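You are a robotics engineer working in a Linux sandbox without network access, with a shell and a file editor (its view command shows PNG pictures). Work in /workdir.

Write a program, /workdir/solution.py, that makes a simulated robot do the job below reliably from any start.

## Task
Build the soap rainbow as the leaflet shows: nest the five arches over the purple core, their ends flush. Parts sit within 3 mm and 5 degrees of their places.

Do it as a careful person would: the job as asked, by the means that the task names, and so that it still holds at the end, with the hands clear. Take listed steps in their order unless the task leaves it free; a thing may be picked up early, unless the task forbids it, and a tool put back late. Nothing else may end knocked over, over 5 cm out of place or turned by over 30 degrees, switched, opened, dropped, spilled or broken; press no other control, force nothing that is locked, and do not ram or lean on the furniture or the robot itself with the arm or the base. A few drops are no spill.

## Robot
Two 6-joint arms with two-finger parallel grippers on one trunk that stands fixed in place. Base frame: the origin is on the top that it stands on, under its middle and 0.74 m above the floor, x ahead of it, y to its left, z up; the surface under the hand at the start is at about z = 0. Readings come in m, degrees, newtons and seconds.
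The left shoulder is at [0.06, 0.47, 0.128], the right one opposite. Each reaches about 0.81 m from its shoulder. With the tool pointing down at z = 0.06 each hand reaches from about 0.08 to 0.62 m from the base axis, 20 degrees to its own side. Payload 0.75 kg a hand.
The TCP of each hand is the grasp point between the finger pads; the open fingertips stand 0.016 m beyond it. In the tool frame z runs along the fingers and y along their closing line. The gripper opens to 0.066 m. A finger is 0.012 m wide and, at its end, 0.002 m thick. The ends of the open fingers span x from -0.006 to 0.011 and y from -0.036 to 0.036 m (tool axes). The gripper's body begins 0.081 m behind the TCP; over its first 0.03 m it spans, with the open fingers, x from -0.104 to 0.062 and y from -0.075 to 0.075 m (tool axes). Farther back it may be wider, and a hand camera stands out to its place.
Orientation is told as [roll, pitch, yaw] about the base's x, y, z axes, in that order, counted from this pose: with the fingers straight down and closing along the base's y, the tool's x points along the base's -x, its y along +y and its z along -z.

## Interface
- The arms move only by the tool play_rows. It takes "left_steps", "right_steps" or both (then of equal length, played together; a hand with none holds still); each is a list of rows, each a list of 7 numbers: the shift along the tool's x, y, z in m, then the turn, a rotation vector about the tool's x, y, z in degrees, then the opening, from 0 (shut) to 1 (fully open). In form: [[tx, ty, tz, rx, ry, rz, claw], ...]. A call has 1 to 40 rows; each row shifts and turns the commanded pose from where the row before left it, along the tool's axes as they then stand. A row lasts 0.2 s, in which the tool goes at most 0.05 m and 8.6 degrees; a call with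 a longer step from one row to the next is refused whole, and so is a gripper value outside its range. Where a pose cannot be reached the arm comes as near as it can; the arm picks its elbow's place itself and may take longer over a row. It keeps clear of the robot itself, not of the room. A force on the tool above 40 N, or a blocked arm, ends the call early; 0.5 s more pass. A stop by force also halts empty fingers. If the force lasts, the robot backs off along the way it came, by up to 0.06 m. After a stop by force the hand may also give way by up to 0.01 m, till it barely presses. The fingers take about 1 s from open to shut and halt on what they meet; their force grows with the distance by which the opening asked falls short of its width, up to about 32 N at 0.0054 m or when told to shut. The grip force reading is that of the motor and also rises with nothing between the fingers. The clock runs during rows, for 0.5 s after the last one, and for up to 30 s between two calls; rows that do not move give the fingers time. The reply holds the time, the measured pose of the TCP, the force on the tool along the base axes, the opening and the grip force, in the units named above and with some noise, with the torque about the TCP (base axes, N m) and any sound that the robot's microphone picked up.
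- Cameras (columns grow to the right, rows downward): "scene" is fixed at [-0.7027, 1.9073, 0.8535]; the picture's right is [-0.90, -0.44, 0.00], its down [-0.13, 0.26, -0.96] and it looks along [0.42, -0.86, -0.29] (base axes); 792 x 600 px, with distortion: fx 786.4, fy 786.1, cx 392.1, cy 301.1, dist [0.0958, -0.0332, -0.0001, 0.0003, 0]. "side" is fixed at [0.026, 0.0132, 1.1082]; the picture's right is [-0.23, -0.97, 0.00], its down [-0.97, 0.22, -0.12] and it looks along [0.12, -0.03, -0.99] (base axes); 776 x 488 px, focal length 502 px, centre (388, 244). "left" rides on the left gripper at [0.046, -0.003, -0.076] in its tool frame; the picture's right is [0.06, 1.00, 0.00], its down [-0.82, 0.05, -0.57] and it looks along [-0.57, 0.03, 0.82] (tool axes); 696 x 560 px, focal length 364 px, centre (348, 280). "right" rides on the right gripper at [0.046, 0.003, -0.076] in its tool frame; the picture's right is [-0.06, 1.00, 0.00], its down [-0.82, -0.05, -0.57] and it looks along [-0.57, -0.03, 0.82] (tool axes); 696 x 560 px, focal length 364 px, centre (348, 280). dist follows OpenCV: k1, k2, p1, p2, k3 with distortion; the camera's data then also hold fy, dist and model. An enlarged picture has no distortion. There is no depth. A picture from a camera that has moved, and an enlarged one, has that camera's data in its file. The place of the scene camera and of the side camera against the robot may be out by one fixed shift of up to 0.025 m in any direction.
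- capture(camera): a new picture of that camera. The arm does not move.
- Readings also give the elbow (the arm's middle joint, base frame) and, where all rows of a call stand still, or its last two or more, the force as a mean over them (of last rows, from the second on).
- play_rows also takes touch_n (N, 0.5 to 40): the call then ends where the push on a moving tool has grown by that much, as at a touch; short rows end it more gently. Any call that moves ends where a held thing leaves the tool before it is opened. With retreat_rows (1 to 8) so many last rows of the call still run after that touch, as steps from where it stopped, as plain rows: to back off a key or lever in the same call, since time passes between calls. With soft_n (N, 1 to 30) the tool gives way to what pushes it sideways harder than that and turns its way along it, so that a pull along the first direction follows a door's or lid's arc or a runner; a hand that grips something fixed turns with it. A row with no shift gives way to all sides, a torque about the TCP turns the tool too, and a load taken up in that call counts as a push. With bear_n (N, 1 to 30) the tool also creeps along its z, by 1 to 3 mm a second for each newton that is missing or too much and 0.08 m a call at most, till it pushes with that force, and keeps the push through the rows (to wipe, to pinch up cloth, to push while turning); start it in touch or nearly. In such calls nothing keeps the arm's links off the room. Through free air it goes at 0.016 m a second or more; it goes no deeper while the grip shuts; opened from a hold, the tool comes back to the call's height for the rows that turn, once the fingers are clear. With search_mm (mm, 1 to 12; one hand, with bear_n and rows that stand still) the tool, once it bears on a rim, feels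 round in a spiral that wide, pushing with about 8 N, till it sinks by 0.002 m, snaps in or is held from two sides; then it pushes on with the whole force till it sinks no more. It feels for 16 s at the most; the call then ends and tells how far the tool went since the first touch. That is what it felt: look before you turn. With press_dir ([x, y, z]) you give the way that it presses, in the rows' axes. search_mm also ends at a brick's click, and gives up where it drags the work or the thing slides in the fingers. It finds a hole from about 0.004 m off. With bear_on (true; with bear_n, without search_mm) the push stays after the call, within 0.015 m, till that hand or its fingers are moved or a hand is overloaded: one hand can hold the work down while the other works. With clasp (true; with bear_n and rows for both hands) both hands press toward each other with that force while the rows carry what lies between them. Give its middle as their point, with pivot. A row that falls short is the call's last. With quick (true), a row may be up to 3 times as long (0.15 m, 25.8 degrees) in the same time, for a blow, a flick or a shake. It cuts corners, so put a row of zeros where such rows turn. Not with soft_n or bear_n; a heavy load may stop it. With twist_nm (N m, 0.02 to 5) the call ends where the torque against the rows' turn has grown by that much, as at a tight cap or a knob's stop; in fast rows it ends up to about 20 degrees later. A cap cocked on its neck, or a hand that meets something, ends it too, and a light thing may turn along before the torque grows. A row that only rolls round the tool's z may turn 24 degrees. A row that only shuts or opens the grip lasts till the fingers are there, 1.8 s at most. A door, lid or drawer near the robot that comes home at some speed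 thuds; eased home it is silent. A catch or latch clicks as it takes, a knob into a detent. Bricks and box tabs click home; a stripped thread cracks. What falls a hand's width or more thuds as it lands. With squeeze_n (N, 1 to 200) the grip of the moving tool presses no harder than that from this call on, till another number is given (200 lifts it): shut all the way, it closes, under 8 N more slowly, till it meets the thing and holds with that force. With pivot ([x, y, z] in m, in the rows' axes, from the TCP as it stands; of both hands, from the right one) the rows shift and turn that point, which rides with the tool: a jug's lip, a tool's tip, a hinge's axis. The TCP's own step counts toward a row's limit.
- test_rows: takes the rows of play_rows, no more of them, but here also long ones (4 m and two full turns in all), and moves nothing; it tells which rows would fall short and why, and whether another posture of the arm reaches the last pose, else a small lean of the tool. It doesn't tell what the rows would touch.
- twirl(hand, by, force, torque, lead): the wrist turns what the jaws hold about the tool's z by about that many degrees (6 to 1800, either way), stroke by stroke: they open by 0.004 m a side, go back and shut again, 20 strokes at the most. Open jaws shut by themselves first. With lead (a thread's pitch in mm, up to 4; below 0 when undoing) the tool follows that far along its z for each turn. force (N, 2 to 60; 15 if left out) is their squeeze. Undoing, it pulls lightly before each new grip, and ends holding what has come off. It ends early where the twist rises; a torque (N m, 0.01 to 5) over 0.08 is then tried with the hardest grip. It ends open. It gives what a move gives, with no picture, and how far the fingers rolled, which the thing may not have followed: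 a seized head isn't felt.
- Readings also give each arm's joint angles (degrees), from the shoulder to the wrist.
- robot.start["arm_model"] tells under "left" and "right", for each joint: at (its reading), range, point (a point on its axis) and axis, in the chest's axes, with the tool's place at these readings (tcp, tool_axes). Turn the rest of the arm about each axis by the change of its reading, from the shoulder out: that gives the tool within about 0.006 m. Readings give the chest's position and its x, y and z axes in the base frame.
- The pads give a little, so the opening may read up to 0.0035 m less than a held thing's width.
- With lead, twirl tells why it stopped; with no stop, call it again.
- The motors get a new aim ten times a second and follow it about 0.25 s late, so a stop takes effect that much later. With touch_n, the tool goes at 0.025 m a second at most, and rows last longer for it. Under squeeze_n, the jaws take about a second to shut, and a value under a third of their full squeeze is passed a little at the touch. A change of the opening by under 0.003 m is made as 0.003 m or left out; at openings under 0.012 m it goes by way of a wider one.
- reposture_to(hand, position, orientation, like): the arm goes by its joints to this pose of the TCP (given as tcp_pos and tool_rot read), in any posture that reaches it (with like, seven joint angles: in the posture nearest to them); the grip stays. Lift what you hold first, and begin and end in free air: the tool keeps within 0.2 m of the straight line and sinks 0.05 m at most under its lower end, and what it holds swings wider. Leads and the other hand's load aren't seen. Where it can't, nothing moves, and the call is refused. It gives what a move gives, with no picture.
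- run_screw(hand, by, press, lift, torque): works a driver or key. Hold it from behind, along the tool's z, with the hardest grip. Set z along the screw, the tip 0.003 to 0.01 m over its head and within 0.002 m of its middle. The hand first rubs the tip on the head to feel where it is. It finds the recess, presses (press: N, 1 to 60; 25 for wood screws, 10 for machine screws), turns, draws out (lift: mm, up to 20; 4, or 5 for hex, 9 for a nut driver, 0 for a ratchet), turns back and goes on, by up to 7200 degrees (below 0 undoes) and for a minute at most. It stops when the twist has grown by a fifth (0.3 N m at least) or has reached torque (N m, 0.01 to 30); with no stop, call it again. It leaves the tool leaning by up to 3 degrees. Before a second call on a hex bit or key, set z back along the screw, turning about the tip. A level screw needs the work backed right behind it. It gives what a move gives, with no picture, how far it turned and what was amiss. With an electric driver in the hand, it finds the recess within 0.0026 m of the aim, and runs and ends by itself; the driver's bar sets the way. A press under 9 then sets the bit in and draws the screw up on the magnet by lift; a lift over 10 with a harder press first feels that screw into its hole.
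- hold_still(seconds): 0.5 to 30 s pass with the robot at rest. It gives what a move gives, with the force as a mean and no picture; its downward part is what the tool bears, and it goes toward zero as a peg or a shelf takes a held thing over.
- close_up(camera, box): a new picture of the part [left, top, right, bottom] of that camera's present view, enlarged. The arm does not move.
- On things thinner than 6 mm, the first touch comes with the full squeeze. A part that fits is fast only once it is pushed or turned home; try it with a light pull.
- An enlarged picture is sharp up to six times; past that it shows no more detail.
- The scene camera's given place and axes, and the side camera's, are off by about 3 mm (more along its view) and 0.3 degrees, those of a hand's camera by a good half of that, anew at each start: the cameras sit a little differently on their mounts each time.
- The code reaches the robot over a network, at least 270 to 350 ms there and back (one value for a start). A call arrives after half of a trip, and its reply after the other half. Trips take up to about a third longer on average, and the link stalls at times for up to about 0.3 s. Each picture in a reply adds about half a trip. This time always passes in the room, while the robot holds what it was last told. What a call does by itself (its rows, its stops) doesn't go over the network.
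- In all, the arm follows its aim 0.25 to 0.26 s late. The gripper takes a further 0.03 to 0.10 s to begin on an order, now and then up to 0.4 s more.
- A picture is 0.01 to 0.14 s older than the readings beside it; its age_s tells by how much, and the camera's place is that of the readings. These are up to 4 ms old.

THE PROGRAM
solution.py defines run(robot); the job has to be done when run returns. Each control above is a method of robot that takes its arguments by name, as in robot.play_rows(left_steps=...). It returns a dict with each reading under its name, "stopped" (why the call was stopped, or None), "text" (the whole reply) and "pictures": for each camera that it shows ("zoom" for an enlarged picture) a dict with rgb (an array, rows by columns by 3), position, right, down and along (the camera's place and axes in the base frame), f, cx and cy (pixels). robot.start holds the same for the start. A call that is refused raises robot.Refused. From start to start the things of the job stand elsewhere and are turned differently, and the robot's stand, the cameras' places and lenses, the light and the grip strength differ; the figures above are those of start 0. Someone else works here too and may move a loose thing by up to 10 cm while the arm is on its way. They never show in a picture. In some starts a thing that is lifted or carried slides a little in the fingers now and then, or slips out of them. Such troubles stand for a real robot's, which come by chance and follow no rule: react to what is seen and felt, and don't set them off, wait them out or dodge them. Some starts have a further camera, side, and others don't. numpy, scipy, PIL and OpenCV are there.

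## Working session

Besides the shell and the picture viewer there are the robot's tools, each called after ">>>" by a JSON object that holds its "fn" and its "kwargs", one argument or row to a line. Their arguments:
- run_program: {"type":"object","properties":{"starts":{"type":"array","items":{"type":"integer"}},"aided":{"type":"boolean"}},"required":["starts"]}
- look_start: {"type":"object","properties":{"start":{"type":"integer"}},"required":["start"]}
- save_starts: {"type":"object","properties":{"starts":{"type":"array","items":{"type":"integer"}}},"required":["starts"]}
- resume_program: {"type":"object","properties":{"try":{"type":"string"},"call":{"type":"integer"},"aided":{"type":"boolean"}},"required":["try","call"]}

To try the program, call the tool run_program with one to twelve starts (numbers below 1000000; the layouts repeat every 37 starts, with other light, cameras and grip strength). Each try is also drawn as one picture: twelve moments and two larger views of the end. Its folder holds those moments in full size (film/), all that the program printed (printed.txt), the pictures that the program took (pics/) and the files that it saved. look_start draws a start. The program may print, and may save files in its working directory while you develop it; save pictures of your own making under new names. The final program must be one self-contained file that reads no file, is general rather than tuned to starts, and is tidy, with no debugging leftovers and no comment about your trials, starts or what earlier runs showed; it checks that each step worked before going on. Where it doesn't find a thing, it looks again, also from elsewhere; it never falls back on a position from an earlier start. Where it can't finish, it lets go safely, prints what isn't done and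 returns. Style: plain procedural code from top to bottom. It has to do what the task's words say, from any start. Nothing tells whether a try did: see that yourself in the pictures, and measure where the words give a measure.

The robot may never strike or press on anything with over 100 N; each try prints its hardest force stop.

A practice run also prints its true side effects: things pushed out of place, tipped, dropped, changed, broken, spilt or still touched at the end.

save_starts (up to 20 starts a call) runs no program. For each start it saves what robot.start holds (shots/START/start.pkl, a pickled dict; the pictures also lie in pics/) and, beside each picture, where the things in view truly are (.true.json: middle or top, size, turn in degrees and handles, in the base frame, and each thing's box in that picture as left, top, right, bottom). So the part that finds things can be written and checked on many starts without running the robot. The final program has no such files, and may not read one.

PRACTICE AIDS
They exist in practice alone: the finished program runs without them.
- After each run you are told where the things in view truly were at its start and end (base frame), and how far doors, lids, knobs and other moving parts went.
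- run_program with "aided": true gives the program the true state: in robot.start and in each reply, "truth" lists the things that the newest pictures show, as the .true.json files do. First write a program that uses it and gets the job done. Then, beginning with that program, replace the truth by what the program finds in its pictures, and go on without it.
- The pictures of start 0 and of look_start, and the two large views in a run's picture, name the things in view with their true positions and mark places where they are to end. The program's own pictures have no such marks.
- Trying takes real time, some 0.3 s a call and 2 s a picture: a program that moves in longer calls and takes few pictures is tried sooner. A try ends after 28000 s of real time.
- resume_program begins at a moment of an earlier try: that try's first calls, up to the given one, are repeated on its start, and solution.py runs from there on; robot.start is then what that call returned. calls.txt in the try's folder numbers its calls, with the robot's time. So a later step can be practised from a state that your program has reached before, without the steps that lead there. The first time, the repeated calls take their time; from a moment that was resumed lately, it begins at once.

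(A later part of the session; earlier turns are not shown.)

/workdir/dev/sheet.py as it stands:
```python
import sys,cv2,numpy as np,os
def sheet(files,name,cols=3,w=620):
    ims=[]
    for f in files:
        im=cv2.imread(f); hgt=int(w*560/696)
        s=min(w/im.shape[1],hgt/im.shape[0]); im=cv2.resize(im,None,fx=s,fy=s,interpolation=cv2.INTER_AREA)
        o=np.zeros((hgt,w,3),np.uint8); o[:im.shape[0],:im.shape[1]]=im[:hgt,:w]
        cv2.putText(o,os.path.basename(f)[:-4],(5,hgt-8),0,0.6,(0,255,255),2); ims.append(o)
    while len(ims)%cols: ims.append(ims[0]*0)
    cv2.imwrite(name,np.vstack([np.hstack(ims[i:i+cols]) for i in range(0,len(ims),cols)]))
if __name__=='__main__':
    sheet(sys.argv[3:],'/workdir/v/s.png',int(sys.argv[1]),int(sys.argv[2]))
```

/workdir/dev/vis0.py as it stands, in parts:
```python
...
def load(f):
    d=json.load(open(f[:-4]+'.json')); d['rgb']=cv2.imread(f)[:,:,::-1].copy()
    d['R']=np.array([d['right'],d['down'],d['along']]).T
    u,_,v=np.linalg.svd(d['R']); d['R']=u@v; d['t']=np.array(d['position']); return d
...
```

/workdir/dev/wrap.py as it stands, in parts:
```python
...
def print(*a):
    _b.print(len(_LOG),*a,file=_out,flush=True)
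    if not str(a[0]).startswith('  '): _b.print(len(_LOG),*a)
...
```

```bash
cd /workdir && cat dev/wrap.py; cat mk.sh; ls runs | tail -20; cat runs/011_start1/dev.txt | head -120
```

```text
# ---- development wrapper
import pickle as _pk, builtins as _b, time as _t, traceback as _tb
_LOG=[]; _out=open('dev.txt','w'); _PIC=[0]
def print(*a):
    _b.print(len(_LOG),*a,file=_out,flush=True)
    if not str(a[0]).startswith('  '): _b.print(len(_LOG),*a)
class _Proxy:
    def __init__(s,r): s._r=r; s.start=r.start; s.Refused=r.Refused
    def __getattr__(s,k):
        f=getattr(s._r,k)
        def g(**kw):
            r=f(**kw); d={a:b for a,b in r.items() if a!='pictures'}; d['call']=k; d['kw']=kw
            d['cams']={c:{a:b for a,b in p.items() if a!='rgb'} for c,p in r.get('pictures',{}).items()}
            _LOG.append(d); return r
        return g
def _hook(name,after):
    f=globals()[name]
    def g(*a,**k):
        r=f(*a,**k); after(r,*a,**k); return r
    globals()[name]=g
def _truth(name):
    for d in _LOG[::-1]:
        if d['call']=='capture':
            for t in d.get('truth',[]):
                if name+' soap' in t['name']: return t['centre'],t['yaw'],t['tilt']
            return None
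def _r(x,k=1,n=1): return np.round(np.array(x)*k,n).tolist()
def _onlook(v,arm): _LOG[-1]['arm']={k:(x.copy() if hasattr(x,'copy') else x) for k,x in arm.items() if k in('skew','gain','mount','mount_error','sag')}; _LOG[-1]['opening']=v['opening']
_hook('look',_onlook)
_hook('find_mould',lambda m,arm:print('  mould',m and _r(m[1],1e3),m and _r(degrees_of(m[0])),'skew',_r(degrees_of(arm['skew'])),'mount',_r(arm['mount_error'],1e3)))
_hook('survey',lambda r,arm,w,x:print('  survey',{k:_r(p[1][:2],1e3,0) for k,p in w['arches'].items()},'leaflet',_r(w['leaflet'][20:50:5],1e3,0)))
_hook('choose_grip',lambda c,arm,w,n:print('  grip',n,c and (round(c[0],1),_r(lean_of(c[1])[0],1,0),_r(degrees_of(c[2][0]@DOWN),1,0),c[3],c[4])))
_hook('choose_spot',lambda c,arm,w,n,h:print('  spot',n,c and (round(c[0],1),_r(c[2][1],1e3,0),_r(lean_of(c[1])[0],1,0))))
_hook('find_again',lambda p,v,n,g,w:print('  again',n,p and (_r(p[1],1e3),_r(degrees_of(p[0])),'tool',_r(placed(inverse(v['tool']),placed(p,np.array([0,0,RADIUS[n]])))-TIP,1e3)),_truth(n)))
_hook('see_held',lambda p,v,n,h:print('  held',n,p and (_r(placed(p,np.array([0,0,RADIUS[n]]))-TIP,1e3),_r(degrees_of(facing(p,[-1,0,0])[0]@DOWN))),v['opening'],_truth(n)))
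_run=run
def run(robot):
    t=_t.process_time()
    try: _run(_Proxy(robot))
    except Exception: print(_tb.format_exc())
    finally: _pk.dump(({a:b for a,b in robot.start.items() if a!='pictures'},_LOG),open('log.pkl','wb')); print('  cpu',_t.process_time()-t)
cd /workdir; cat src/p[0-9]_*.py > final.py; cat final.py dev/wrap.py > solution.py; python3 -m py_compile solution.py
005_start5
006_start12
006_start5
007_start5
008_start5
009_start5
010_start1
010_start13
010_start14
010_start17
010_start20
010_start24
010_start26
010_start28
010_start31
010_start33
010_start4
010_start7
011_start1
011_start5
11   mould [240.8, -97.6, 27.7] [-0.0, 0.0, 90.3] skew [-0.7, 1.9, -3.9] mount [-0.2, 0.6, 0.2]
25   survey {'blue': [165.0, -234.0], 'green': [332.0, -106.0], 'yellow': [319.0, -247.0], 'orange': [34.0, -148.0], 'red': [344.0, 88.0]} leaflet [1000.0, 459.0, 458.0, 468.0, 477.0, 486.0]
26   grip blue (np.float64(1.4), [0.0, 0.0, 7.0], [0.0, 0.0, 0.0], 1.0, True)
28   again blue ([163.9, -228.6, 6.9], [-0.1, -0.9, 7.7], 'tool', [4.3, 8.1, 84.6]) ([0.162, -0.231, 0.013], -173.0, 0)
29   grip blue (np.float64(0.0), [-0.0, -1.0, 8.0], [0.0, 0.0, 0.0], 1.0, True)
33   again blue ([162.4, -227.9, 8.3], [-0.7, -1.7, 8.2], 'tool', [0.1, 0.8, 16.2]) ([0.162, -0.231, 0.013], -173.0, 0)
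35   again blue ([162.0, -227.4, 8.5], [-1.3, -1.8, 8.2], 'tool', [0.7, 0.4, -7.4]) ([0.162, -0.231, 0.013], -173.0, 0)
37   held blue ([0.5, -0.1, -7.3], [0.1, -0.5, 0.1]) 0.0446 ([0.162, -0.232, 0.013], -173.0, 0)
43   held blue ([0.2, -0.2, -7.2], [-0.6, 0.6, -0.0]) 0.0446 ([0.242, -0.102, 0.059], -90.0, 2)
43    nest blue h 27.0 [-1.9 -2.  25.4] [1.1 1.1 0.1]
47   held blue ([-0.1, -0.2, -7.2], [-0.6, 1.4, 0.0]) 0.0446 ([0.24, -0.102, 0.049], -90.0, 1)
47    nest blue h 16.0 [-1.9 -0.1 15.8] [0.1 0.9 0.1]
51   held blue ([-0.3, -0.2, -7.2], [-0.6, 1.8, 0.0]) 0.0446 ([0.241, -0.103, 0.051], -90.0, 0)
51    nest blue h 16.0 [-2.4 -0.8 17.5] [ 0.2  0.5 -0.1]
53   held blue ([-0.4, -0.1, -7.1], [-0.5, 2.0, 0.0]) 0.0446 ([0.241, -0.101, 0.05], -90.0, 0)
53    nest blue h 16.0 [-1.4 -0.7 16.7] [ 0.  -0.1  0.3]
56   held blue ([-0.4, -0.2, -7.1], [-0.6, 2.1, 0.0]) 0.0446 ([0.241, -0.1, 0.049], -90.0, 0)
56    nest blue h 16.0 [-0.6 -0.8 16.1] [ 0.1 -0.  -0.1]
60   held blue ([-0.5, -0.2, -7.1], [-0.6, 2.3, 0.1]) 0.0446 ([0.24, -0.101, 0.049], -90.0, 0)
60    nest blue h 16.0 [-0.7 -0.2 15.3] [ 0.2  0.7 -0.1]
62   held blue ([-0.4, -0.1, -7.1], [-0.2, 2.3, 0.3]) 0.0446 ([0.24, -0.1, 0.033], -90.0, 1)
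62    nest blue h -2.0 [-0.7  0.2 -0. ] [ 0.  -0.9 -0. ]
65   again blue ([240.2, -97.3, 28.3], [-0.3, -0.2, 90.6], 'tool', [-3.1, -2.4, 21.5]) ([0.24, -0.1, 0.033], -90.0, 0)
65    left blue [ 0.2  0.2 -0.2] [-0.2 -0.1  0.1]
66   grip green (np.float64(39.2), [0.0, 0.0, 81.0], [0.0, 0.0, 0.0], 0.85, True)
68   again green ([329.4, -104.2, 7.3], [-0.0, -0.6, 81.4], 'tool', [-0.2, -2.3, 85.7]) ([0.328, -0.105, 0.017], -99.0, 0)
69   grip green (np.float64(103.0), [3.0, 19.0, 81.0], [20.0, 0.0, 0.0], 1.0, False)
71   again green ([327.2, -101.3, 0.6], [0.2, -0.8, 80.7], 'tool', [-2.2, -2.7, 84.7]) ([0.328, -0.105, 0.017], -99.0, 0)
71   grip green None
71 no way to grip the green arch
71 could not pick the green arch
85   survey {'green': [334.0, -105.0], 'yellow': [319.0, -247.0], 'orange': [35.0, -148.0], 'red': [344.0, 88.0]} leaflet [1000.0, 459.0, 458.0, 468.0, 478.0, 487.0]
86   grip green (np.float64(39.2), [0.0, 0.0, 81.0], [0.0, 0.0, 0.0], 0.85, True)
88   again green ([329.6, -104.1, 7.0], [0.2, -0.6, 81.2], 'tool', [-0.4, 2.5, 86.1]) ([0.328, -0.105, 0.017], -99.0, 0)
89   grip green (np.float64(103.0), [3.0, 19.0, 81.0], [20.0, 0.0, 0.0], 1.0, False)
91   again green ([327.3, -101.6, 0.8], [0.3, -0.9, 80.7], 'tool', [-1.4, -3.0, 84.7]) ([0.328, -0.105, 0.017], -99.0, 0)
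91   grip green None
91 no way to grip the green arch
91 could not pick the green arch
105   survey {'green': [333.0, -104.0], 'yellow': [320.0, -246.0], 'orange': [34.0, -146.0], 'red': [341.0, 87.0]} leaflet [1000.0, 461.0, 467.0, 472.0, 479.0, 489.0]
106   grip green (np.float64(39.1), [0.0, 0.0, 81.0], [0.0, 0.0, 0.0], 0.85, True)
108   again green ([329.4, -104.3, 7.0], [0.2, -0.8, 81.3], 'tool', [-0.2, 4.4, 85.8]) ([0.328, -0.105, 0.017], -99.0, 0)
109   grip green (np.float64(103.0), [4.0, 19.0, 81.0], [20.0, 0.0, 0.0], 1.0, False)
111   again green ([327.5, -101.4, 0.8], [0.4, -1.2, 80.8], 'tool', [-1.5, -1.1, 84.2]) ([0.328, -0.105, 0.017], -99.0, 0)
111   grip green None
111 no way to grip the green arch
111 could not pick the green arch
125   survey {'green': [332.0, -106.0], 'yellow': [319.0, -247.0], 'orange': [34.0, -148.0], 'red': [343.0, 88.0]} leaflet [1000.0, 455.0, 458.0, 463.0, 476.0, 486.0]
126   grip green (np.float64(39.2), [0.0, 0.0, 80.0], [0.0, 0.0, 0.0], 0.85, True)
128   again green ([329.5, -104.4, 7.1], [0.0, -0.6, 81.2], 'tool', [-3.2, 2.1, 87.3]) ([0.328, -0.105, 0.017], -99.0, 0)
129   grip green (np.float64(103.0), [3.0, 19.0, 81.0], [20.0, 0.0, 0.0], 1.0, False)
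131   again green ([327.3, -101.6, 0.6], [0.2, -0.8, 80.6], 'tool', [-1.7, -0.9, 85.6]) ([0.328, -0.105, 0.017], -99.0, 0)
131   grip green None
131 no way to grip the green arch
131 could not pick the green arch
145   survey {'green': [332.0, -106.0], 'yellow': [319.0, -247.0], 'orange': [34.0, -148.0], 'red': [344.0, 88.0]} leaflet [1000.0, 459.0, 458.0, 469.0, 478.0, 487.0]
146   grip green (np.float64(39.2), [0.0, 0.0, 81.0], [0.0, 0.0, 0.0], 0.85, True)
148   again green ([329.6, -104.1, 7.4], [-0.1, -1.0, 81.2], 'tool', [-1.2, 0.6, 85.3]) ([0.328, -0.105, 0.017], -99.0, 0)
149   grip green (np.float64(103.0), [4.0, 19.0, 81.0], [20.0, 0.0, 0.0], 1.0, False)
151   again green ([327.7, -101.8, 0.7], [-0.1, -1.5, 80.5], 'tool', [-1.6, -1.8, 84.9]) ([0.328, -0.105, 0.017], -99.0, 0)
151   grip green None
151 no way to grip the green arch
151 could not pick the green arch
165   survey {'yellow': [319.0, -246.0], 'orange': [33.0, -146.0], 'red': [341.0, 87.0]} leaflet [1000.0, 461.0, 467.0, 472.0, 479.0, 489.0]
179   survey {'yellow': [319.0, -248.0], 'orange': [34.0, -148.0], 'red': [343.0, 89.0]} leaflet [1000.0, 455.0, 459.0, 463.0, 475.0, 486.0]
193   survey {'green': [321.0, 257.0], 'yellow': [319.0, -247.0], 'orange': [34.0, -148.0], 'red': [344.0, 88.0]} leaflet [1000.0, 459.0, 458.0, 468.0, 478.0, 487.0]
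193   grip green None
193 no way to grip the green arch
193 could not pick the green arch
207   survey {'yellow': [320.0, -246.0], 'orange': [33.0, -146.0], 'red': [341.0, 88.0], 'green': [311.0, 191.0]} leaflet [1000.0, 461.0, 467.0, 472.0, 479.0, 488.0]
207   grip green None
207 no way to grip the green arch
207 could not pick the green arch
221   survey {'yellow': [319.0, -248.0], 'orange': [34.0, -148.0], 'red': [343.0, 88.0]} leaflet [1000.0, 455.0, 459.0, 463.0, 477.0, 486.0]
221 Not done: green, yellow, orange, red not nested.
222   cpu 24.098472436999998
```

```bash
cd /workdir && head -150 runs/011_start5/dev.txt | cut -c1-200
```

```text
12   mould [237.9, -101.9, 29.5] [-0.0, 0.0, 89.9] skew [-1.7, -2.9, 4.4] mount [3.3, 1.1, -3.8]
26   survey {'blue': [367.0, -240.0], 'green': [375.0, -56.0], 'yellow': [321.0, 52.0], 'orange': [237.0, -247.0], 'red': [223.0, 50.0]} leaflet [1000.0, 479.0, 474.0, 470.0, 465.0, 526.0]
27   grip blue (np.float64(1.5), [0.0, 0.0, 179.0], [0.0, 0.0, 180.0], 1.0, True)
29   again blue ([366.9, -243.9, 8.9], [0.1, 0.6, -2.3], 'tool', [-0.1, 1.4, 83.2]) ([0.367, -0.247, 0.013], -2.0, 0)
30   grip blue (np.float64(0.0), [0.0, 1.0, 178.0], [0.0, 0.0, 180.0], 1.0, True)
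33   again blue ([368.6, -245.2, 9.1], [1.4, 1.1, -3.1], 'tool', [0.7, 1.5, 17.4]) ([0.367, -0.247, 0.013], -2.0, 0)
35   again blue ([368.4, -245.9, 9.3], [1.2, 1.6, -3.3], 'tool', [-2.3, 1.9, -6.9]) ([0.367, -0.247, 0.013], -2.0, 0)
37   held blue ([-1.9, -0.1, -6.8], [-0.5, -0.3, 0.2]) 0.0446 ([0.368, -0.245, 0.013], -2.0, 0)
43   held blue ([-1.2, -0.1, -1.8], [-0.0, 0.7, 0.1]) 0.0445 ([0.239, -0.101, 0.056], -89.0, 6)
43    nest blue h 27.0 [-1.3  0.6 22.5] [-0.4  0.9  0.5]
47   held blue ([-1.5, -0.1, -1.8], [-0.0, 1.4, 0.2]) 0.0445 ([0.24, -0.102, 0.05], -90.0, 5)
47    nest blue h 16.0 [-1.8 -0.2 17.1] [ 0.1  0.5 -0.1]
51   held blue ([-2.0, -0.1, -1.7], [0.0, 2.1, 0.2]) 0.0445 ([0.241, -0.102, 0.049], -90.0, 4)
51    nest blue h 16.0 [-1.9 -1.1 15.6] [-0.1  0.8 -0.2]
53   held blue ([-2.1, -0.1, -1.7], [0.1, 2.6, 0.2]) 0.0445 ([0.242, -0.101, 0.05], -90.0, 3)
53    nest blue h 16.0 [-0.8 -1.8 16.4] [0.  0.3 0.2]
55   held blue ([-2.3, -0.1, -1.7], [0.1, 2.9, 0.3]) 0.0445 ([0.241, -0.101, 0.049], -90.0, 3)
55    nest blue h 16.0 [-0.8 -0.5 15.5] [ 0.1  0.2 -0.1]
59   held blue ([-2.5, -0.1, -1.7], [0.1, 3.0, 0.3]) 0.0445 ([0.241, -0.099, 0.05], -90.0, 2)
59    nest blue h 16.0 [ 0.9 -0.5 17.2] [ 0.  -0.1  0.1]
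61   held blue ([-2.7, -0.1, -1.8], [0.2, 2.8, 0.3]) 0.0445 ([0.241, -0.1, 0.033], -90.0, 1)
61    nest blue h -2.0 [ 0.7 -0.9 -0.1] [ 0.2 -0.7 -0.1]
64   again blue ([239.3, -101.5, 30.0], [0.8, -0.5, 89.8], 'tool', [-6.5, -3.1, 27.0]) ([0.241, -0.1, 0.033], -90.0, 0)
64    left blue [ 0.6 -0.8  0. ] [ 0.2 -0.7  0. ]
65   grip green (np.float64(0.3), [0.0, 0.0, 72.0], [0.0, 0.0, 0.0], 1.0, True)
67   again green ([378.1, -68.4, 9.5], [0.7, -0.9, 70.8], 'tool', [9.2, -8.3, 83.4]) ([0.378, -0.067, 0.017], -110.0, 0)
68   grip green (np.float64(0.0), [1.0, -0.0, 71.0], [0.0, 0.0, 0.0], 1.0, True)
71   again green ([378.3, -69.0, 9.7], [0.8, -1.2, 69.8], 'tool', [1.0, 1.5, 16.8]) ([0.378, -0.067, 0.017], -110.0, 0)
75   again green ([378.3, -69.2, 9.8], [0.9, -1.5, 69.6], 'tool', [-0.6, -0.1, -4.5]) ([0.378, -0.067, 0.017], -110.0, 0)
79   again green ([378.2, -69.3, 9.8], [1.3, -1.5, 69.9], 'tool', [2.1, 3.2, -4.1]) ([0.378, -0.067, 0.017], -110.0, 0)
83   again green ([378.2, -69.0, 9.8], [1.3, -2.1, 69.6], 'tool', [0.1, 1.8, -5.2]) ([0.378, -0.067, 0.017], -110.0, 0)
85   again green ([378.1, -69.1, 9.6], [1.5, -2.5, 69.5], 'tool', [-0.5, 1.7, -7.4]) ([0.378, -0.067, 0.017], -110.0, 0)
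87   held green ([0.1, -0.2, -7.5], [-0.2, -0.9, 0.1]) 0.0445 ([0.379, -0.068, 0.017], -110.0, 0)
93   held green ([-0.5, -0.1, -7.6], [0.0, 0.3, 0.3]) 0.0445 ([0.241, -0.102, 0.07], -89.0, 2)
93    nest green h 34.0 [-1.6 -1.6 33.2] [0.  1.2 0.2]
97   held green ([-1.1, -0.1, -7.7], [-0.2, 1.5, 0.2]) 0.0445 ([0.239, -0.1, 0.052], -89.0, 1)
97    nest green h 16.0 [ 1.   0.3 15.6] [0.1 0.6 0.2]
99   held green ([-1.0, -0.1, -7.6], [-0.1, 1.7, 0.2]) 0.0445 ([0.241, -0.101, 0.038], -89.0, 0)
99    nest green h -2.0 [-0.5 -0.7  0.7] [ 0.1 -0.1  0.4]
102   again green ([238.5, -102.6, 30.0], [-0.0, 0.2, 89.7], 'tool', [-5.0, -2.3, 21.9]) ([0.24, -0.101, 0.037], -90.0, 0)
102    left green [-0.4 -0.6 -0. ] [ 0.2  0.2 -0.1]
103   grip yellow (np.float64(52.3), [8.0, -20.0, 12.0], [4.0, -21.0, 1.0], 1.0, False)
105   again yellow ([325.6, 47.9, 6.5], [0.2, 0.6, 10.7], 'tool', [-2.4, -3.4, 80.1]) ([0.328, 0.052, 0.02], 10.0, 0)
106   grip yellow (np.float64(44.0), [4.0, -20.0, 191.0], [-33.0, 0.0, 177.0], 1.0, False)
108   again yellow ([327.1, 49.6, 7.1], [0.5, 0.7, 10.8], 'tool', [-2.0, -1.0, 81.4]) ([0.328, 0.052, 0.02], 10.0, 0)
109   grip yellow (np.float64(51.0), [6.0, -27.0, 11.0], [0.0, -28.0, 0.0], 1.0, False)
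111   again yellow ([326.0, 47.2, 5.0], [0.2, 1.2, 10.5], 'tool', [-3.0, 1.6, 74.2]) ([0.328, 0.052, 0.02], 10.0, 0)
112   grip yellow (np.float64(48.0), [5.0, -26.0, 10.0], [0.0, -28.0, 0.0], 1.0, False)
116   again yellow ([327.5, 46.1, 5.4], [0.2, 1.1, 10.0], 'tool', [-3.4, -1.6, 13.9]) ([0.328, 0.052, 0.02], 10.0, 0)
120   again yellow ([327.8, 46.4, 5.2], [0.9, 3.3, 10.3], 'tool', [-5.6, 1.3, -12.3]) ([0.328, 0.052, 0.02], 10.0, 0)
122   again yellow ([327.6, 46.5, 5.9], [0.8, 4.5, 10.4], 'tool', [-2.1, 0.9, -10.8]) ([0.328, 0.052, 0.02], 10.0, 0)
124   held yellow ([-2.5, -0.0, -10.6], [0.1, 29.8, 0.2]) 0.0446 ([0.328, 0.05, 0.02], 10.0, 0)
125   spot yellow (np.float64(3.3), [360.0, -60.0, 8.0], [5.0, -29.0, 10.0])
128   held yellow ([-1.4, -0.1, -11.3], [0.6, 26.7, 0.3]) 0.0446 ([0.358, -0.052, 0.058], 11.0, 5)
134   grip yellow (np.float64(0.0), [0.0, 0.0, 10.0], [0.0, 0.0, 0.0], 1.0, True)
136   again yellow ([357.4, -58.0, 10.8], [0.5, -0.3, 11.6], 'tool', [0.3, 0.3, 84.9]) ([0.36, -0.057, 0.02], 11.0, 0)
137   grip yellow (np.float64(0.0), [1.0, -0.0, 12.0], [0.0, 0.0, 0.0], 1.0, True)
140   again yellow ([357.8, -58.1, 10.7], [0.5, -0.5, 11.0], 'tool', [-0.4, -0.3, 18.1]) ([0.36, -0.057, 0.02], 11.0, 0)
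144   again yellow ([358.4, -58.1, 10.4], [0.2, -0.1, 10.7], 'tool', [0.3, -1.6, -7.2]) ([0.36, -0.057, 0.02], 11.0, 0)
146   held yellow ([0.2, -0.1, -7.2], [0.2, 0.9, 0.1]) 0.0445 ([0.359, -0.055, 0.02], 11.0, 0)
152   held yellow ([-0.7, -0.1, -7.0], [0.3, 2.2, 0.0]) 0.0445 ([0.241, -0.102, 0.08], 90.0, 1)
152    nest yellow h 41.0 [-1.1 -0.9 41. ] [0.1 1.  0.1]
156   held yellow ([-0.8, -0.1, -7.0], [0.2, 2.5, -0.1]) 0.0445 ([0.241, -0.103, 0.056], 90.0, 2)
156    nest yellow h 16.0 [-1.7 -1.  15.7] [0.  0.4 0.1]
160   held yellow ([-0.9, -0.1, -7.0], [0.3, 2.5, -0.1]) 0.0445 ([0.241, -0.105, 0.056], 90.0, 2)
160    nest yellow h 16.0 [-3.3 -1.6 15.8] [ 0.   0.5 -0. ]
164   held yellow ([-0.9, -0.1, -7.0], [0.2, 2.7, -0.1]) 0.0445 ([0.24, -0.102, 0.054], 90.0, 2)
164    nest yellow h 16.0 [-0.6 -0.6 14.4] [0.2 0.1 0.1]
166   held yellow ([-1.0, -0.1, -7.0], [0.3, 2.7, -0.1]) 0.0445 ([0.24, -0.102, 0.056], 90.0, 2)
166    nest yellow h 16.0 [-0.9 -0.7 16. ] [ 0.1 -0.  -0.3]
169 move cut short: stopped in row 17 (right hand): the held thing left the tool; the commanded pose is now the measured one
169 lost the yellow arch
185   survey {'yellow': [231.0, -76.0], 'orange': [234.0, -255.0], 'red': [223.0, 50.0]} leaflet [1000.0, 479.0, 475.0, 471.0, 466.0, 528.0]
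185   grip yellow None
185 no way to grip the yellow arch
185 could not pick the yellow arch
199   survey {'yellow': [234.0, -101.0], 'orange': [232.0, -255.0], 'red': [222.0, 48.0]} leaflet [1000.0, 477.0, 473.0, 469.0, 464.0, 539.0]
200   grip yellow (np.float64(33.0), [0.0, 0.0, 92.0], [0.0, 0.0, 0.0], 1.0, True)
202   again yellow None ([0.239, -0.101, 0.04], 90.0, 0)
202 could not pick the yellow arch
216   survey {'yellow': [231.0, -67.0], 'orange': [236.0, -254.0], 'red': [224.0, 48.0]} leaflet [1000.0, 480.0, 476.0, 472.0, 467.0, 521.0]
217   grip yellow (np.float64(33.0), [0.0, 0.0, 91.0], [0.0, 0.0, 0.0], 1.0, True)
219   again yellow None ([0.239, -0.101, 0.04], 90.0, 0)
219 could not pick the yellow arch
233   survey {'yellow': [234.0, -101.0], 'orange': [234.0, -255.0], 'red': [222.0, 53.0]} leaflet [1000.0, 479.0, 474.0, 471.0, 466.0, 529.0]
234   grip yellow (np.float64(33.0), [0.0, 0.0, 92.0], [0.0, 0.0, 0.0], 1.0, True)
236   again yellow None ([0.239, -0.101, 0.04], 90.0, 0)
236 could not pick the yellow arch
250   survey {'yellow': [236.0, -103.0], 'orange': [232.0, -256.0], 'red': [223.0, 49.0]} leaflet [1000.0, 477.0, 473.0, 468.0, 464.0, 541.0]
251   grip yellow (np.float64(33.0), [0.0, 0.0, 92.0], [0.0, 0.0, 0.0], 1.0, True)
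253   again yellow None ([0.239, -0.101, 0.04], 90.0, 0)
253 could not pick the yellow arch
267   survey {'orange': [236.0, -255.0], 'red': [224.0, 48.0], 'yellow': [231.0, -67.0]} leaflet [1000.0, 480.0, 476.0, 472.0, 467.0, 522.0]
268   grip yellow (np.float64(33.0), [0.0, 0.0, 91.0], [0.0, 0.0, 0.0], 1.0, True)
270   again yellow None ([0.239, -0.101, 0.04], 90.0, 0)
270 could not pick the yellow arch
284   survey {'orange': [234.0, -255.0], 'red': [223.0, 48.0], 'yellow': [234.0, -101.0]} leaflet [1000.0, 479.0, 475.0, 471.0, 466.0, 529.0]
285   grip yellow (np.float64(33.0), [0.0, 0.0, 92.0], [0.0, 0.0, 0.0], 1.0, True)
287   again yellow None ([0.239, -0.101, 0.04], 90.0, 0)
287 could not pick the yellow arch
301   survey {'orange': [232.0, -255.0], 'red': [223.0, 48.0], 'yellow': [239.0, -55.0]} leaflet [1000.0, 477.0, 473.0, 469.0, 464.0, 539.0]
302   grip yellow (np.float64(33.1), [0.0, 0.0, 95.0], [0.0, 0.0, 0.0], 1.0, True)
304   again yellow None ([0.239, -0.101, 0.04], 90.0, 0)
304 could not pick the yellow arch
304 Not done: yellow, orange, red not nested.
305   cpu 22.127048072
```

```bash
cd /workdir && ls runs/011_start1/pics | head -50; sed -n 60,75p runs/011_start1/calls.txt | cut -c1-200; cat dev/arches.py; ls shots | head -50
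```

```text
000_left.json
000_left.png
000_right.json
000_right.png
000_scene.json
000_scene.png
000_side.json
000_side.png
002_right.json
002_right.png
005_right.json
005_right.png
007_right.json
007_right.png
008_right.json
008_right.png
011_right.json
011_right.png
013_right.json
013_right.png
016_right.json
016_right.png
018_right.json
018_right.png
021_right.json
021_right.png
023_right.json
023_right.png
025_right.json
025_right.png
028_right.json
028_right.png
030_right.json
030_right.png
034_right.json
034_right.png
040_right.json
040_right.png
044_right.json
044_right.png
046_right.json
046_right.png
055_right.json
055_right.png
061_right.json
061_right.png
066_right.json
066_right.png
069_right.json
069_right.png
60 142.9 s capture
61 148.4 s play_rows
62 148.7 s capture
63 151.6 s play_rows
64 153.6 s play_rows
65 153.9 s capture
66 154.8 s test_rows
67 157.1 s play_rows
68 157.4 s capture
69 158.3 s test_rows
70 160.4 s play_rows
71 160.7 s capture
72 164.6 s play_rows
73 164.9 s capture
74 167.2 s play_rows
75 167.5 s capture
ARCHES=[(0, 'blue', 0.262, -0.398, 0.026, -132.0), (0, 'green', 0.233, -0.004, 0.033, 147.0), (0, 'yellow', 0.106, -0.208, 0.04, 40.0), (0, 'orange', 0.202, -0.299, 0.047, 97.0), (0, 'red', 0.351, 0.053, 0.054, -174.0), (1, 'blue', 0.162, -0.231, 0.026, -173.0), (1, 'green', 0.328, -0.105, 0.033, -99.0), (1, 'yellow', 0.316, -0.242, 0.04, 106.0), (1, 'orange', 0.031, -0.148, 0.047, -12.0), (1, 'red', 0.336, 0.088, 0.054, -119.0), (2, 'blue', 0.374, -0.357, 0.026, -141.0), (2, 'green', 0.113, -0.316, 0.033, -78.0), (2, 'yellow', 0.091, -0.11, 0.04, -113.0), (2, 'orange', 0.251, -0.405, 0.047, -160.0), (2, 'red', 0.27, -0.006, 0.054, 145.0), (3, 'blue', 0.326, -0.293, 0.026, 106.0), (3, 'green', 0.101, -0.001, 0.033, -145.0), (3, 'yellow',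 0.343, -0.157, 0.04, -89.0), (3, 'orange', 0.161, -0.259, 0.047, 157.0), (3, 'red', 0.358, -0.037, 0.054, 43.0), (4, 'blue', 0.357, -0.22, 0.026, -175.0), (4, 'green', 0.184, 0.059, 0.033, -118.0), (4, 'yellow', 0.088, -0.133, 0.04, -94.0), (4, 'orange', 0.283, -0.328, 0.047, -79.0), (4, 'red', 0.291, 0.088, 0.054, 176.0), (5, 'blue', 0.367, -0.247, 0.026, -2.0), (5, 'green', 0.378, -0.067, 0.033, -110.0), (5, 'yellow', 0.328, 0.052, 0.04, 10.0), (5, 'orange', 0.236, -0.258, 0.047, 172.0), (5, 'red', 0.231, 0.051, 0.054, -98.0), (6, 'blue', 0.194, -0.216, 0.026, -134.0), (6, 'green', 0.191, 0.051, 0.033, -79.0), (6, 'yellow', 0.286, 0.038, 0.04, -180.0), (6, 'orange', 0.335, -0.195, 0.047, -89.0), (6, 'red', 0.384, 0.032, 0.054, 57.0), (7, 'blue', 0.097, -0.003, 0.026, 117.0), (7, 'green', 0.105, 0.12, 0.033, -146.0), (7, 'yellow', 0.359, -0.101, 0.04, 77.0), (7, 'orange', 0.357, -0.316, 0.047, -117.0), (7, 'red', 0.12, -0.113, 0.054, 47.0), (8, 'blue', 0.135, -0.198, 0.026, -32.0), (8, 'green', 0.245, 0.129, 0.033, 1.0), (8, 'yellow', 0.336, -0.375, 0.04, -165.0), (8, 'orange', 0.182, -0.288, 0.047, 166.0), (8, 'red', 0.106, -0.018, 0.054, -4.0), (9, 'blue', 0.075, -0.118, 0.026, -18.0), (9, 'green', 0.379, -0.004, 0.033, -171.0), (9, 'yellow', 0.124, -0.029, 0.04, 163.0), (9, 'orange', 0.348, -0.177, 0.047, -73.0), (9, 'red', 0.163, 0.1, 0.054, 22.0), (10, 'blue', 0.269, -0.235, 0.026, 4.0), (10, 'green', 0.2, 0.073, 0.033, 61.0), (10, 'yellow', 0.173, -0.321, 0.04, -116.0), (10, 'orange', 0.393, -0.097, 0.047, 3.0), (10, 'red', 0.308, 0.089, 0.054, 75.0), (11, 'blue', 0.353, -0.085, 0.026, -178.0), (11, 'green', 0.365, 0.036, 0.033, -10.0), (11, 'yellow', 0.296, -0.235, 0.04, 72.0), (11, 'orange', 0.327, -0.349, 0.047, 96.0), (11, 'red', 0.257, 0.072, 0.054, 144.0),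 (12, 'blue', 0.098, -0.04, 0.026, 85.0), (12, 'green', 0.389, 0.021, 0.033, -72.0), (12, 'yellow', 0.147, -0.299, 0.04, -121.0), (12, 'orange', 0.368, -0.11, 0.047, 109.0), (12, 'red', 0.104, -0.143, 0.054, 61.0), (13, 'blue', 0.124, -0.081, 0.026, -73.0), (13, 'green', 0.109, -0.173, 0.033, -82.0), (13, 'yellow', 0.174, -0.249, 0.04, -161.0), (13, 'orange', 0.295, 0.071, 0.047, -130.0), (13, 'red', 0.398, -0.192, 0.054, -63.0), (14, 'blue', 0.283, -0.254, 0.026, -167.0), (14, 'green', 0.27, 0.09, 0.033, 78.0), (14, 'yellow', 0.137, -0.185, 0.04, 123.0), (14, 'orange', 0.247, -0.374, 0.047, 89.0), (14, 'red', 0.357, -0.091, 0.054, 48.0), (15, 'blue', 0.363, -0.305, 0.026, 91.0), (15, 'green', 0.227, 0.076, 0.033, 148.0), (15, 'yellow', 0.387, -0.081, 0.04, 21.0), (15, 'orange', 0.22, -0.341, 0.047, -178.0), (15, 'red', 0.366, 0.035, 0.054, 71.0), (16, 'blue', 0.113, -0.101, 0.026, -23.0), (16, 'green', 0.132, 0.062, 0.033, -141.0), (16, 'yellow', 0.333, -0.266, 0.04, 38.0), (16, 'orange', 0.275, -0.405, 0.047, 21.0), (16, 'red', 0.316, 0.053, 0.054, -174.0), (17, 'blue', 0.344, -0.057, 0.026, 114.0), (17, 'green', 0.106, -0.004, 0.033, 24.0), (17, 'yellow', 0.303, -0.235, 0.04, -98.0), (17, 'orange', 0.13, -0.211, 0.047, -111.0), (17, 'red', 0.308, 0.098, 0.054, 51.0), (18, 'blue', 0.313, -0.165, 0.026, -23.0), (18, 'green', 0.29, 0.007, 0.033, -16.0), (18, 'yellow', 0.304, -0.29, 0.04, -178.0), (18, 'orange', 0.243, -0.438, 0.047, 72.0), (18, 'red', 0.173, -0.008, 0.054, -19.0), (19, 'blue', 0.379, 0.062, 0.026, -175.0), (19, 'green', 0.134, -0.039, 0.033, -119.0), (19, 'yellow', 0.369, -0.12, 0.04, -57.0), (19, 'orange', 0.337, -0.302, 0.047, -55.0), (19, 'red', 0.312, 0.09, 0.054, -95.0), (20, 'blue', 0.071, -0.086, 0.026, -89.0), (20, 'green', 0.119, -0.011, 0.033,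 106.0), (20, 'yellow', 0.362, 0.019, 0.04, 37.0), (20, 'orange', 0.329, -0.32, 0.047, 162.0), (20, 'red', 0.237, 0.079, 0.054, -17.0), (21, 'blue', 0.176, -0.268, 0.026, -46.0), (21, 'green', 0.211, 0.035, 0.033, 148.0), (21, 'yellow', 0.108, 0.027, 0.04, -90.0), (21, 'orange', 0.304, -0.267, 0.047, -98.0), (21, 'red', 0.337, 0.083, 0.054, 160.0), (22, 'blue', 0.128, -0.177, 0.026, -68.0), (22, 'green', 0.151, 0.027, 0.033, 38.0), (22, 'yellow', 0.282, 0.037, 0.04, 29.0), (22, 'orange', 0.36, -0.329, 0.047, 28.0), (22, 'red', 0.237, -0.285, 0.054, 39.0), (23, 'blue', 0.293, -0.358, 0.026, -159.0), (23, 'green', 0.36, -0.243, 0.033, -128.0), (23, 'yellow', 0.39, -0.344, 0.04, 125.0), (23, 'orange', 0.067, -0.175, 0.047, -171.0), (23, 'red', 0.385, -0.093, 0.054, -168.0), (24, 'blue', 0.224, 0.008, 0.026, 99.0), (24, 'green', 0.326, 0.0, 0.033, 122.0), (24, 'yellow', 0.364, -0.211, 0.04, 47.0), (24, 'orange', 0.205, -0.314, 0.047, 44.0), (24, 'red', 0.039, -0.204, 0.054, -139.0), (25, 'blue', 0.221, -0.292, 0.026, -106.0), (25, 'green', 0.353, 0.068, 0.033, -62.0), (25, 'yellow', 0.153, 0.051, 0.04, -85.0), (25, 'orange', 0.343, -0.277, 0.047, 135.0), (25, 'red', 0.104, -0.079, 0.054, -62.0), (26, 'blue', 0.027, -0.32, 0.026, -22.0), (26, 'green', 0.083, -0.076, 0.033, 118.0), (26, 'yellow', 0.196, -0.335, 0.04, 167.0), (26, 'orange', 0.272, -0.357, 0.047, 94.0), (26, 'red', 0.323, -0.189, 0.054, 113.0), (27, 'blue', 0.077, -0.155, 0.026, -13.0), (27, 'green', 0.123, 0.035, 0.033, -158.0), (27, 'yellow', 0.381, -0.172, 0.04, 12.0), (27, 'orange', 0.283, -0.246, 0.047, -144.0), (27, 'red', 0.341, 0.047, 0.054, 150.0), (28, 'blue', 0.142, -0.283, 0.026, 99.0), (28, 'green', 0.158, 0.096, 0.033, 120.0), (28, 'yellow', 0.354, 0.033, 0.04, 102.0), (28, 'orange', 0.293, -0.262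, 0.047, 56.0), (28, 'red', 0.109, -0.015, 0.054, -77.0), (29, 'blue', 0.338, -0.229, 0.026, 120.0), (29, 'green', 0.282, -0.32, 0.033, -125.0), (29, 'yellow', 0.133, -0.171, 0.04, -100.0), (29, 'orange', 0.133, -0.312, 0.047, 94.0), (29, 'red', 0.202, 0.085, 0.054, -76.0), (30, 'blue', 0.18, -0.295, 0.026, -151.0), (30, 'green', 0.075, -0.262, 0.033, 8.0), (30, 'yellow', 0.283, -0.358, 0.04, 143.0), (30, 'orange', 0.391, -0.275, 0.047, 72.0), (30, 'red', 0.258, 0.032, 0.054, 113.0), (31, 'blue', 0.386, 0.013, 0.026, -50.0), (31, 'green', 0.101, -0.02, 0.033, -34.0), (31, 'yellow', 0.296, -0.303, 0.04, 21.0), (31, 'orange', 0.087, -0.246, 0.047, 169.0), (31, 'red', 0.294, -0.001, 0.054, 81.0), (32, 'blue', 0.321, 0.093, 0.026, -18.0), (32, 'green', 0.372, -0.088, 0.033, -90.0), (32, 'yellow', 0.069, -0.166, 0.04, -76.0), (32, 'orange', 0.351, -0.313, 0.047, -75.0), (32, 'red', 0.215, 0.057, 0.054, -177.0), (33, 'blue', 0.286, -0.288, 0.026, 15.0), (33, 'green', 0.165, 0.117, 0.033, -86.0), (33, 'yellow', 0.108, 0.033, 0.04, 65.0), (33, 'orange', 0.083, -0.094, 0.047, 140.0), (33, 'red', 0.353, -0.034, 0.054, -48.0), (34, 'blue', 0.242, -0.345, 0.026, 92.0), (34, 'green', 0.085, -0.062, 0.033, -80.0), (34, 'yellow', 0.224, -0.031, 0.04, -152.0), (34, 'orange', 0.116, -0.198, 0.047, 150.0), (34, 'red', 0.334, -0.019, 0.054, 33.0), (35, 'blue', 0.339, -0.284, 0.026, -21.0), (35, 'green', 0.342, -0.141, 0.033, -50.0), (35, 'yellow', 0.265, 0.064, 0.04, -145.0), (35, 'orange', 0.235, -0.264, 0.047, 143.0), (35, 'red', 0.135, -0.122, 0.054, -82.0), (36, 'blue', 0.147, -0.145, 0.026, 42.0), (36, 'green', 0.128, -0.003, 0.033, 2.0), (36, 'yellow', 0.34, 0.043, 0.04, 6.0), (36, 'orange', 0.262, -0.28, 0.047, -117.0), (36, 'red', 0.234, 0.095, 0.054, -180.0)]
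0
1
10
11
12
13
14
15
16
17
18
19
2
20
21
22
23
24
25
26
27
28
29
3
30
31
32
33
34
35
36
4
5
6
7
8
9
```

```bash
cd /workdir && ls runs/011_start1/pics | sed -n 40,70p | tr '\n' ' '; sed -n 155,172p runs/011_start5/calls.txt; python3 - <<'E'
import pickle,numpy as np
s,L=pickle.load(open('runs/011_start5/log.pkl','rb'))
for i in range(163,171):
    d=L[i]; print(i+1,d['call'],d.get('stopped'),d.get('right_tcp_pos'),d.get('right_wrist_force'),d.get('right_opening'),d.get('text','')[:300].replace('\n',' | ') if d['call']=='play_rows' and d.get('stopped') else '')
E
```

```text
044_right.png 046_right.json 046_right.png 055_right.json 055_right.png 061_right.json 061_right.png 066_right.json 066_right.png 069_right.json 069_right.png 073_right.json 073_right.png 078_right.json 078_right.png 081_right.json 081_right.png 084_right.json 084_right.png 088_right.json 088_right.png 091_right.json 091_right.png 093_right.json 093_right.png 096_right.json 096_right.png 098_right.json 098_right.png 100_right.json 100_right.png 155 415.2 s play_rows
156 415.7 s capture
157 420.6 s play_rows
158 425.2 s play_rows
159 429.9 s play_rows
160 430.2 s capture
161 435.1 s play_rows
162 439.7 s play_rows
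163 444.4 s play_rows
164 444.8 s capture
165 449.8 s play_rows
166 450.1 s capture
167 455.0 s play_rows
168 459.6 s play_rows
169 464.1 s play_rows
170 467.1 s play_rows
171 469.3 s play_rows
172 472.2 s play_rows
164 capture None None None None 
165 play_rows None [0.238, -0.1001, 0.0876] [-0.7, -0.8, -2.3] 0.0445 
166 capture None None None None 
167 play_rows None [0.2391, -0.0997, 0.0887] [-0.9, -2.2, -1.2] 0.0445 
168 play_rows None [0.2388, -0.1002, 0.0863] [0.9, 1.4, -1.7] 0.0445 
169 play_rows stopped in row 17 (right hand): the held thing left the tool; the commanded pose is now the measured one [0.2384, -0.1013, 0.0889] [-0.6, -1.3, -0.9] 0.0165 clock: 464.1 | left_tcp_pos: [0.2772, 0.4227, 0.2488] | left_tool_rot: [-1.1, 0.3, 0.1] | left_wrist_force: [-0.1, -0.3, 0.5] | left_torque: [0.0, 0.03, 0.01] | left_opening: 0.0659 | left_finger_force: 0.1 | left_joint angles: [11.2, -25.7, 0.0, 111.0, 1.2, 94.8, 11.4] | left_elbow: [-0.0148, 0.4851, 0.4241] | right
170 play_rows None [0.2385, -0.1012, 0.0889] [-0.6, -1.6, -0.5] 0.0656 
171 play_rows None [0.236, -0.103, 0.1333] [0.0, 0.7, -5.4] 0.0656 
```

View /workdir/runs/011_start1/film.png

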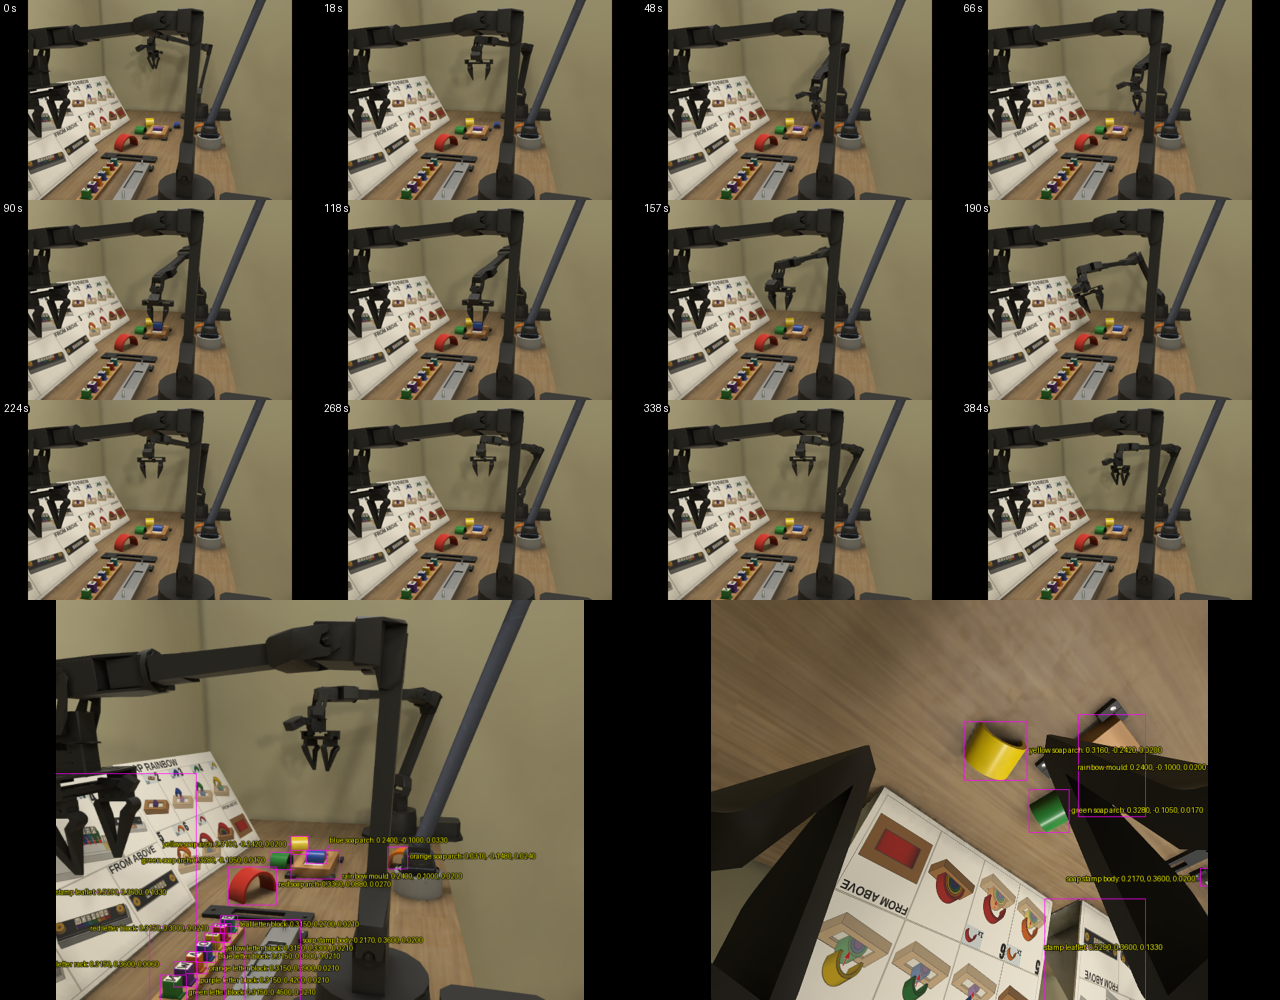

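```bash
cd /workdir && python3 dev/sheet.py 2 696 runs/011_start1/pics/007_right.png runs/011_start1/pics/011_right.png runs/011_start1/pics/066_right.png runs/011_start1/pics/069_right.png; python3 -c "
import json
for t in json.load(open('shots/1/pics/000_side.true.json')): print({k:v for k,v in t.items() if k in('name','centre','middle','top','size','yaw')})" | head -30
```

```text
Traceback (most recent call last):
  File "<string>", line 3, in <module>
    for t in json.load(open('shots/1/pics/000_side.true.json')): print({k:v for k,v in t.items() if k in('name','centre','middle','top','size','yaw')})
                                                                                       ^^^^^^^
AttributeError: 'str' object has no attribute 'items'
```

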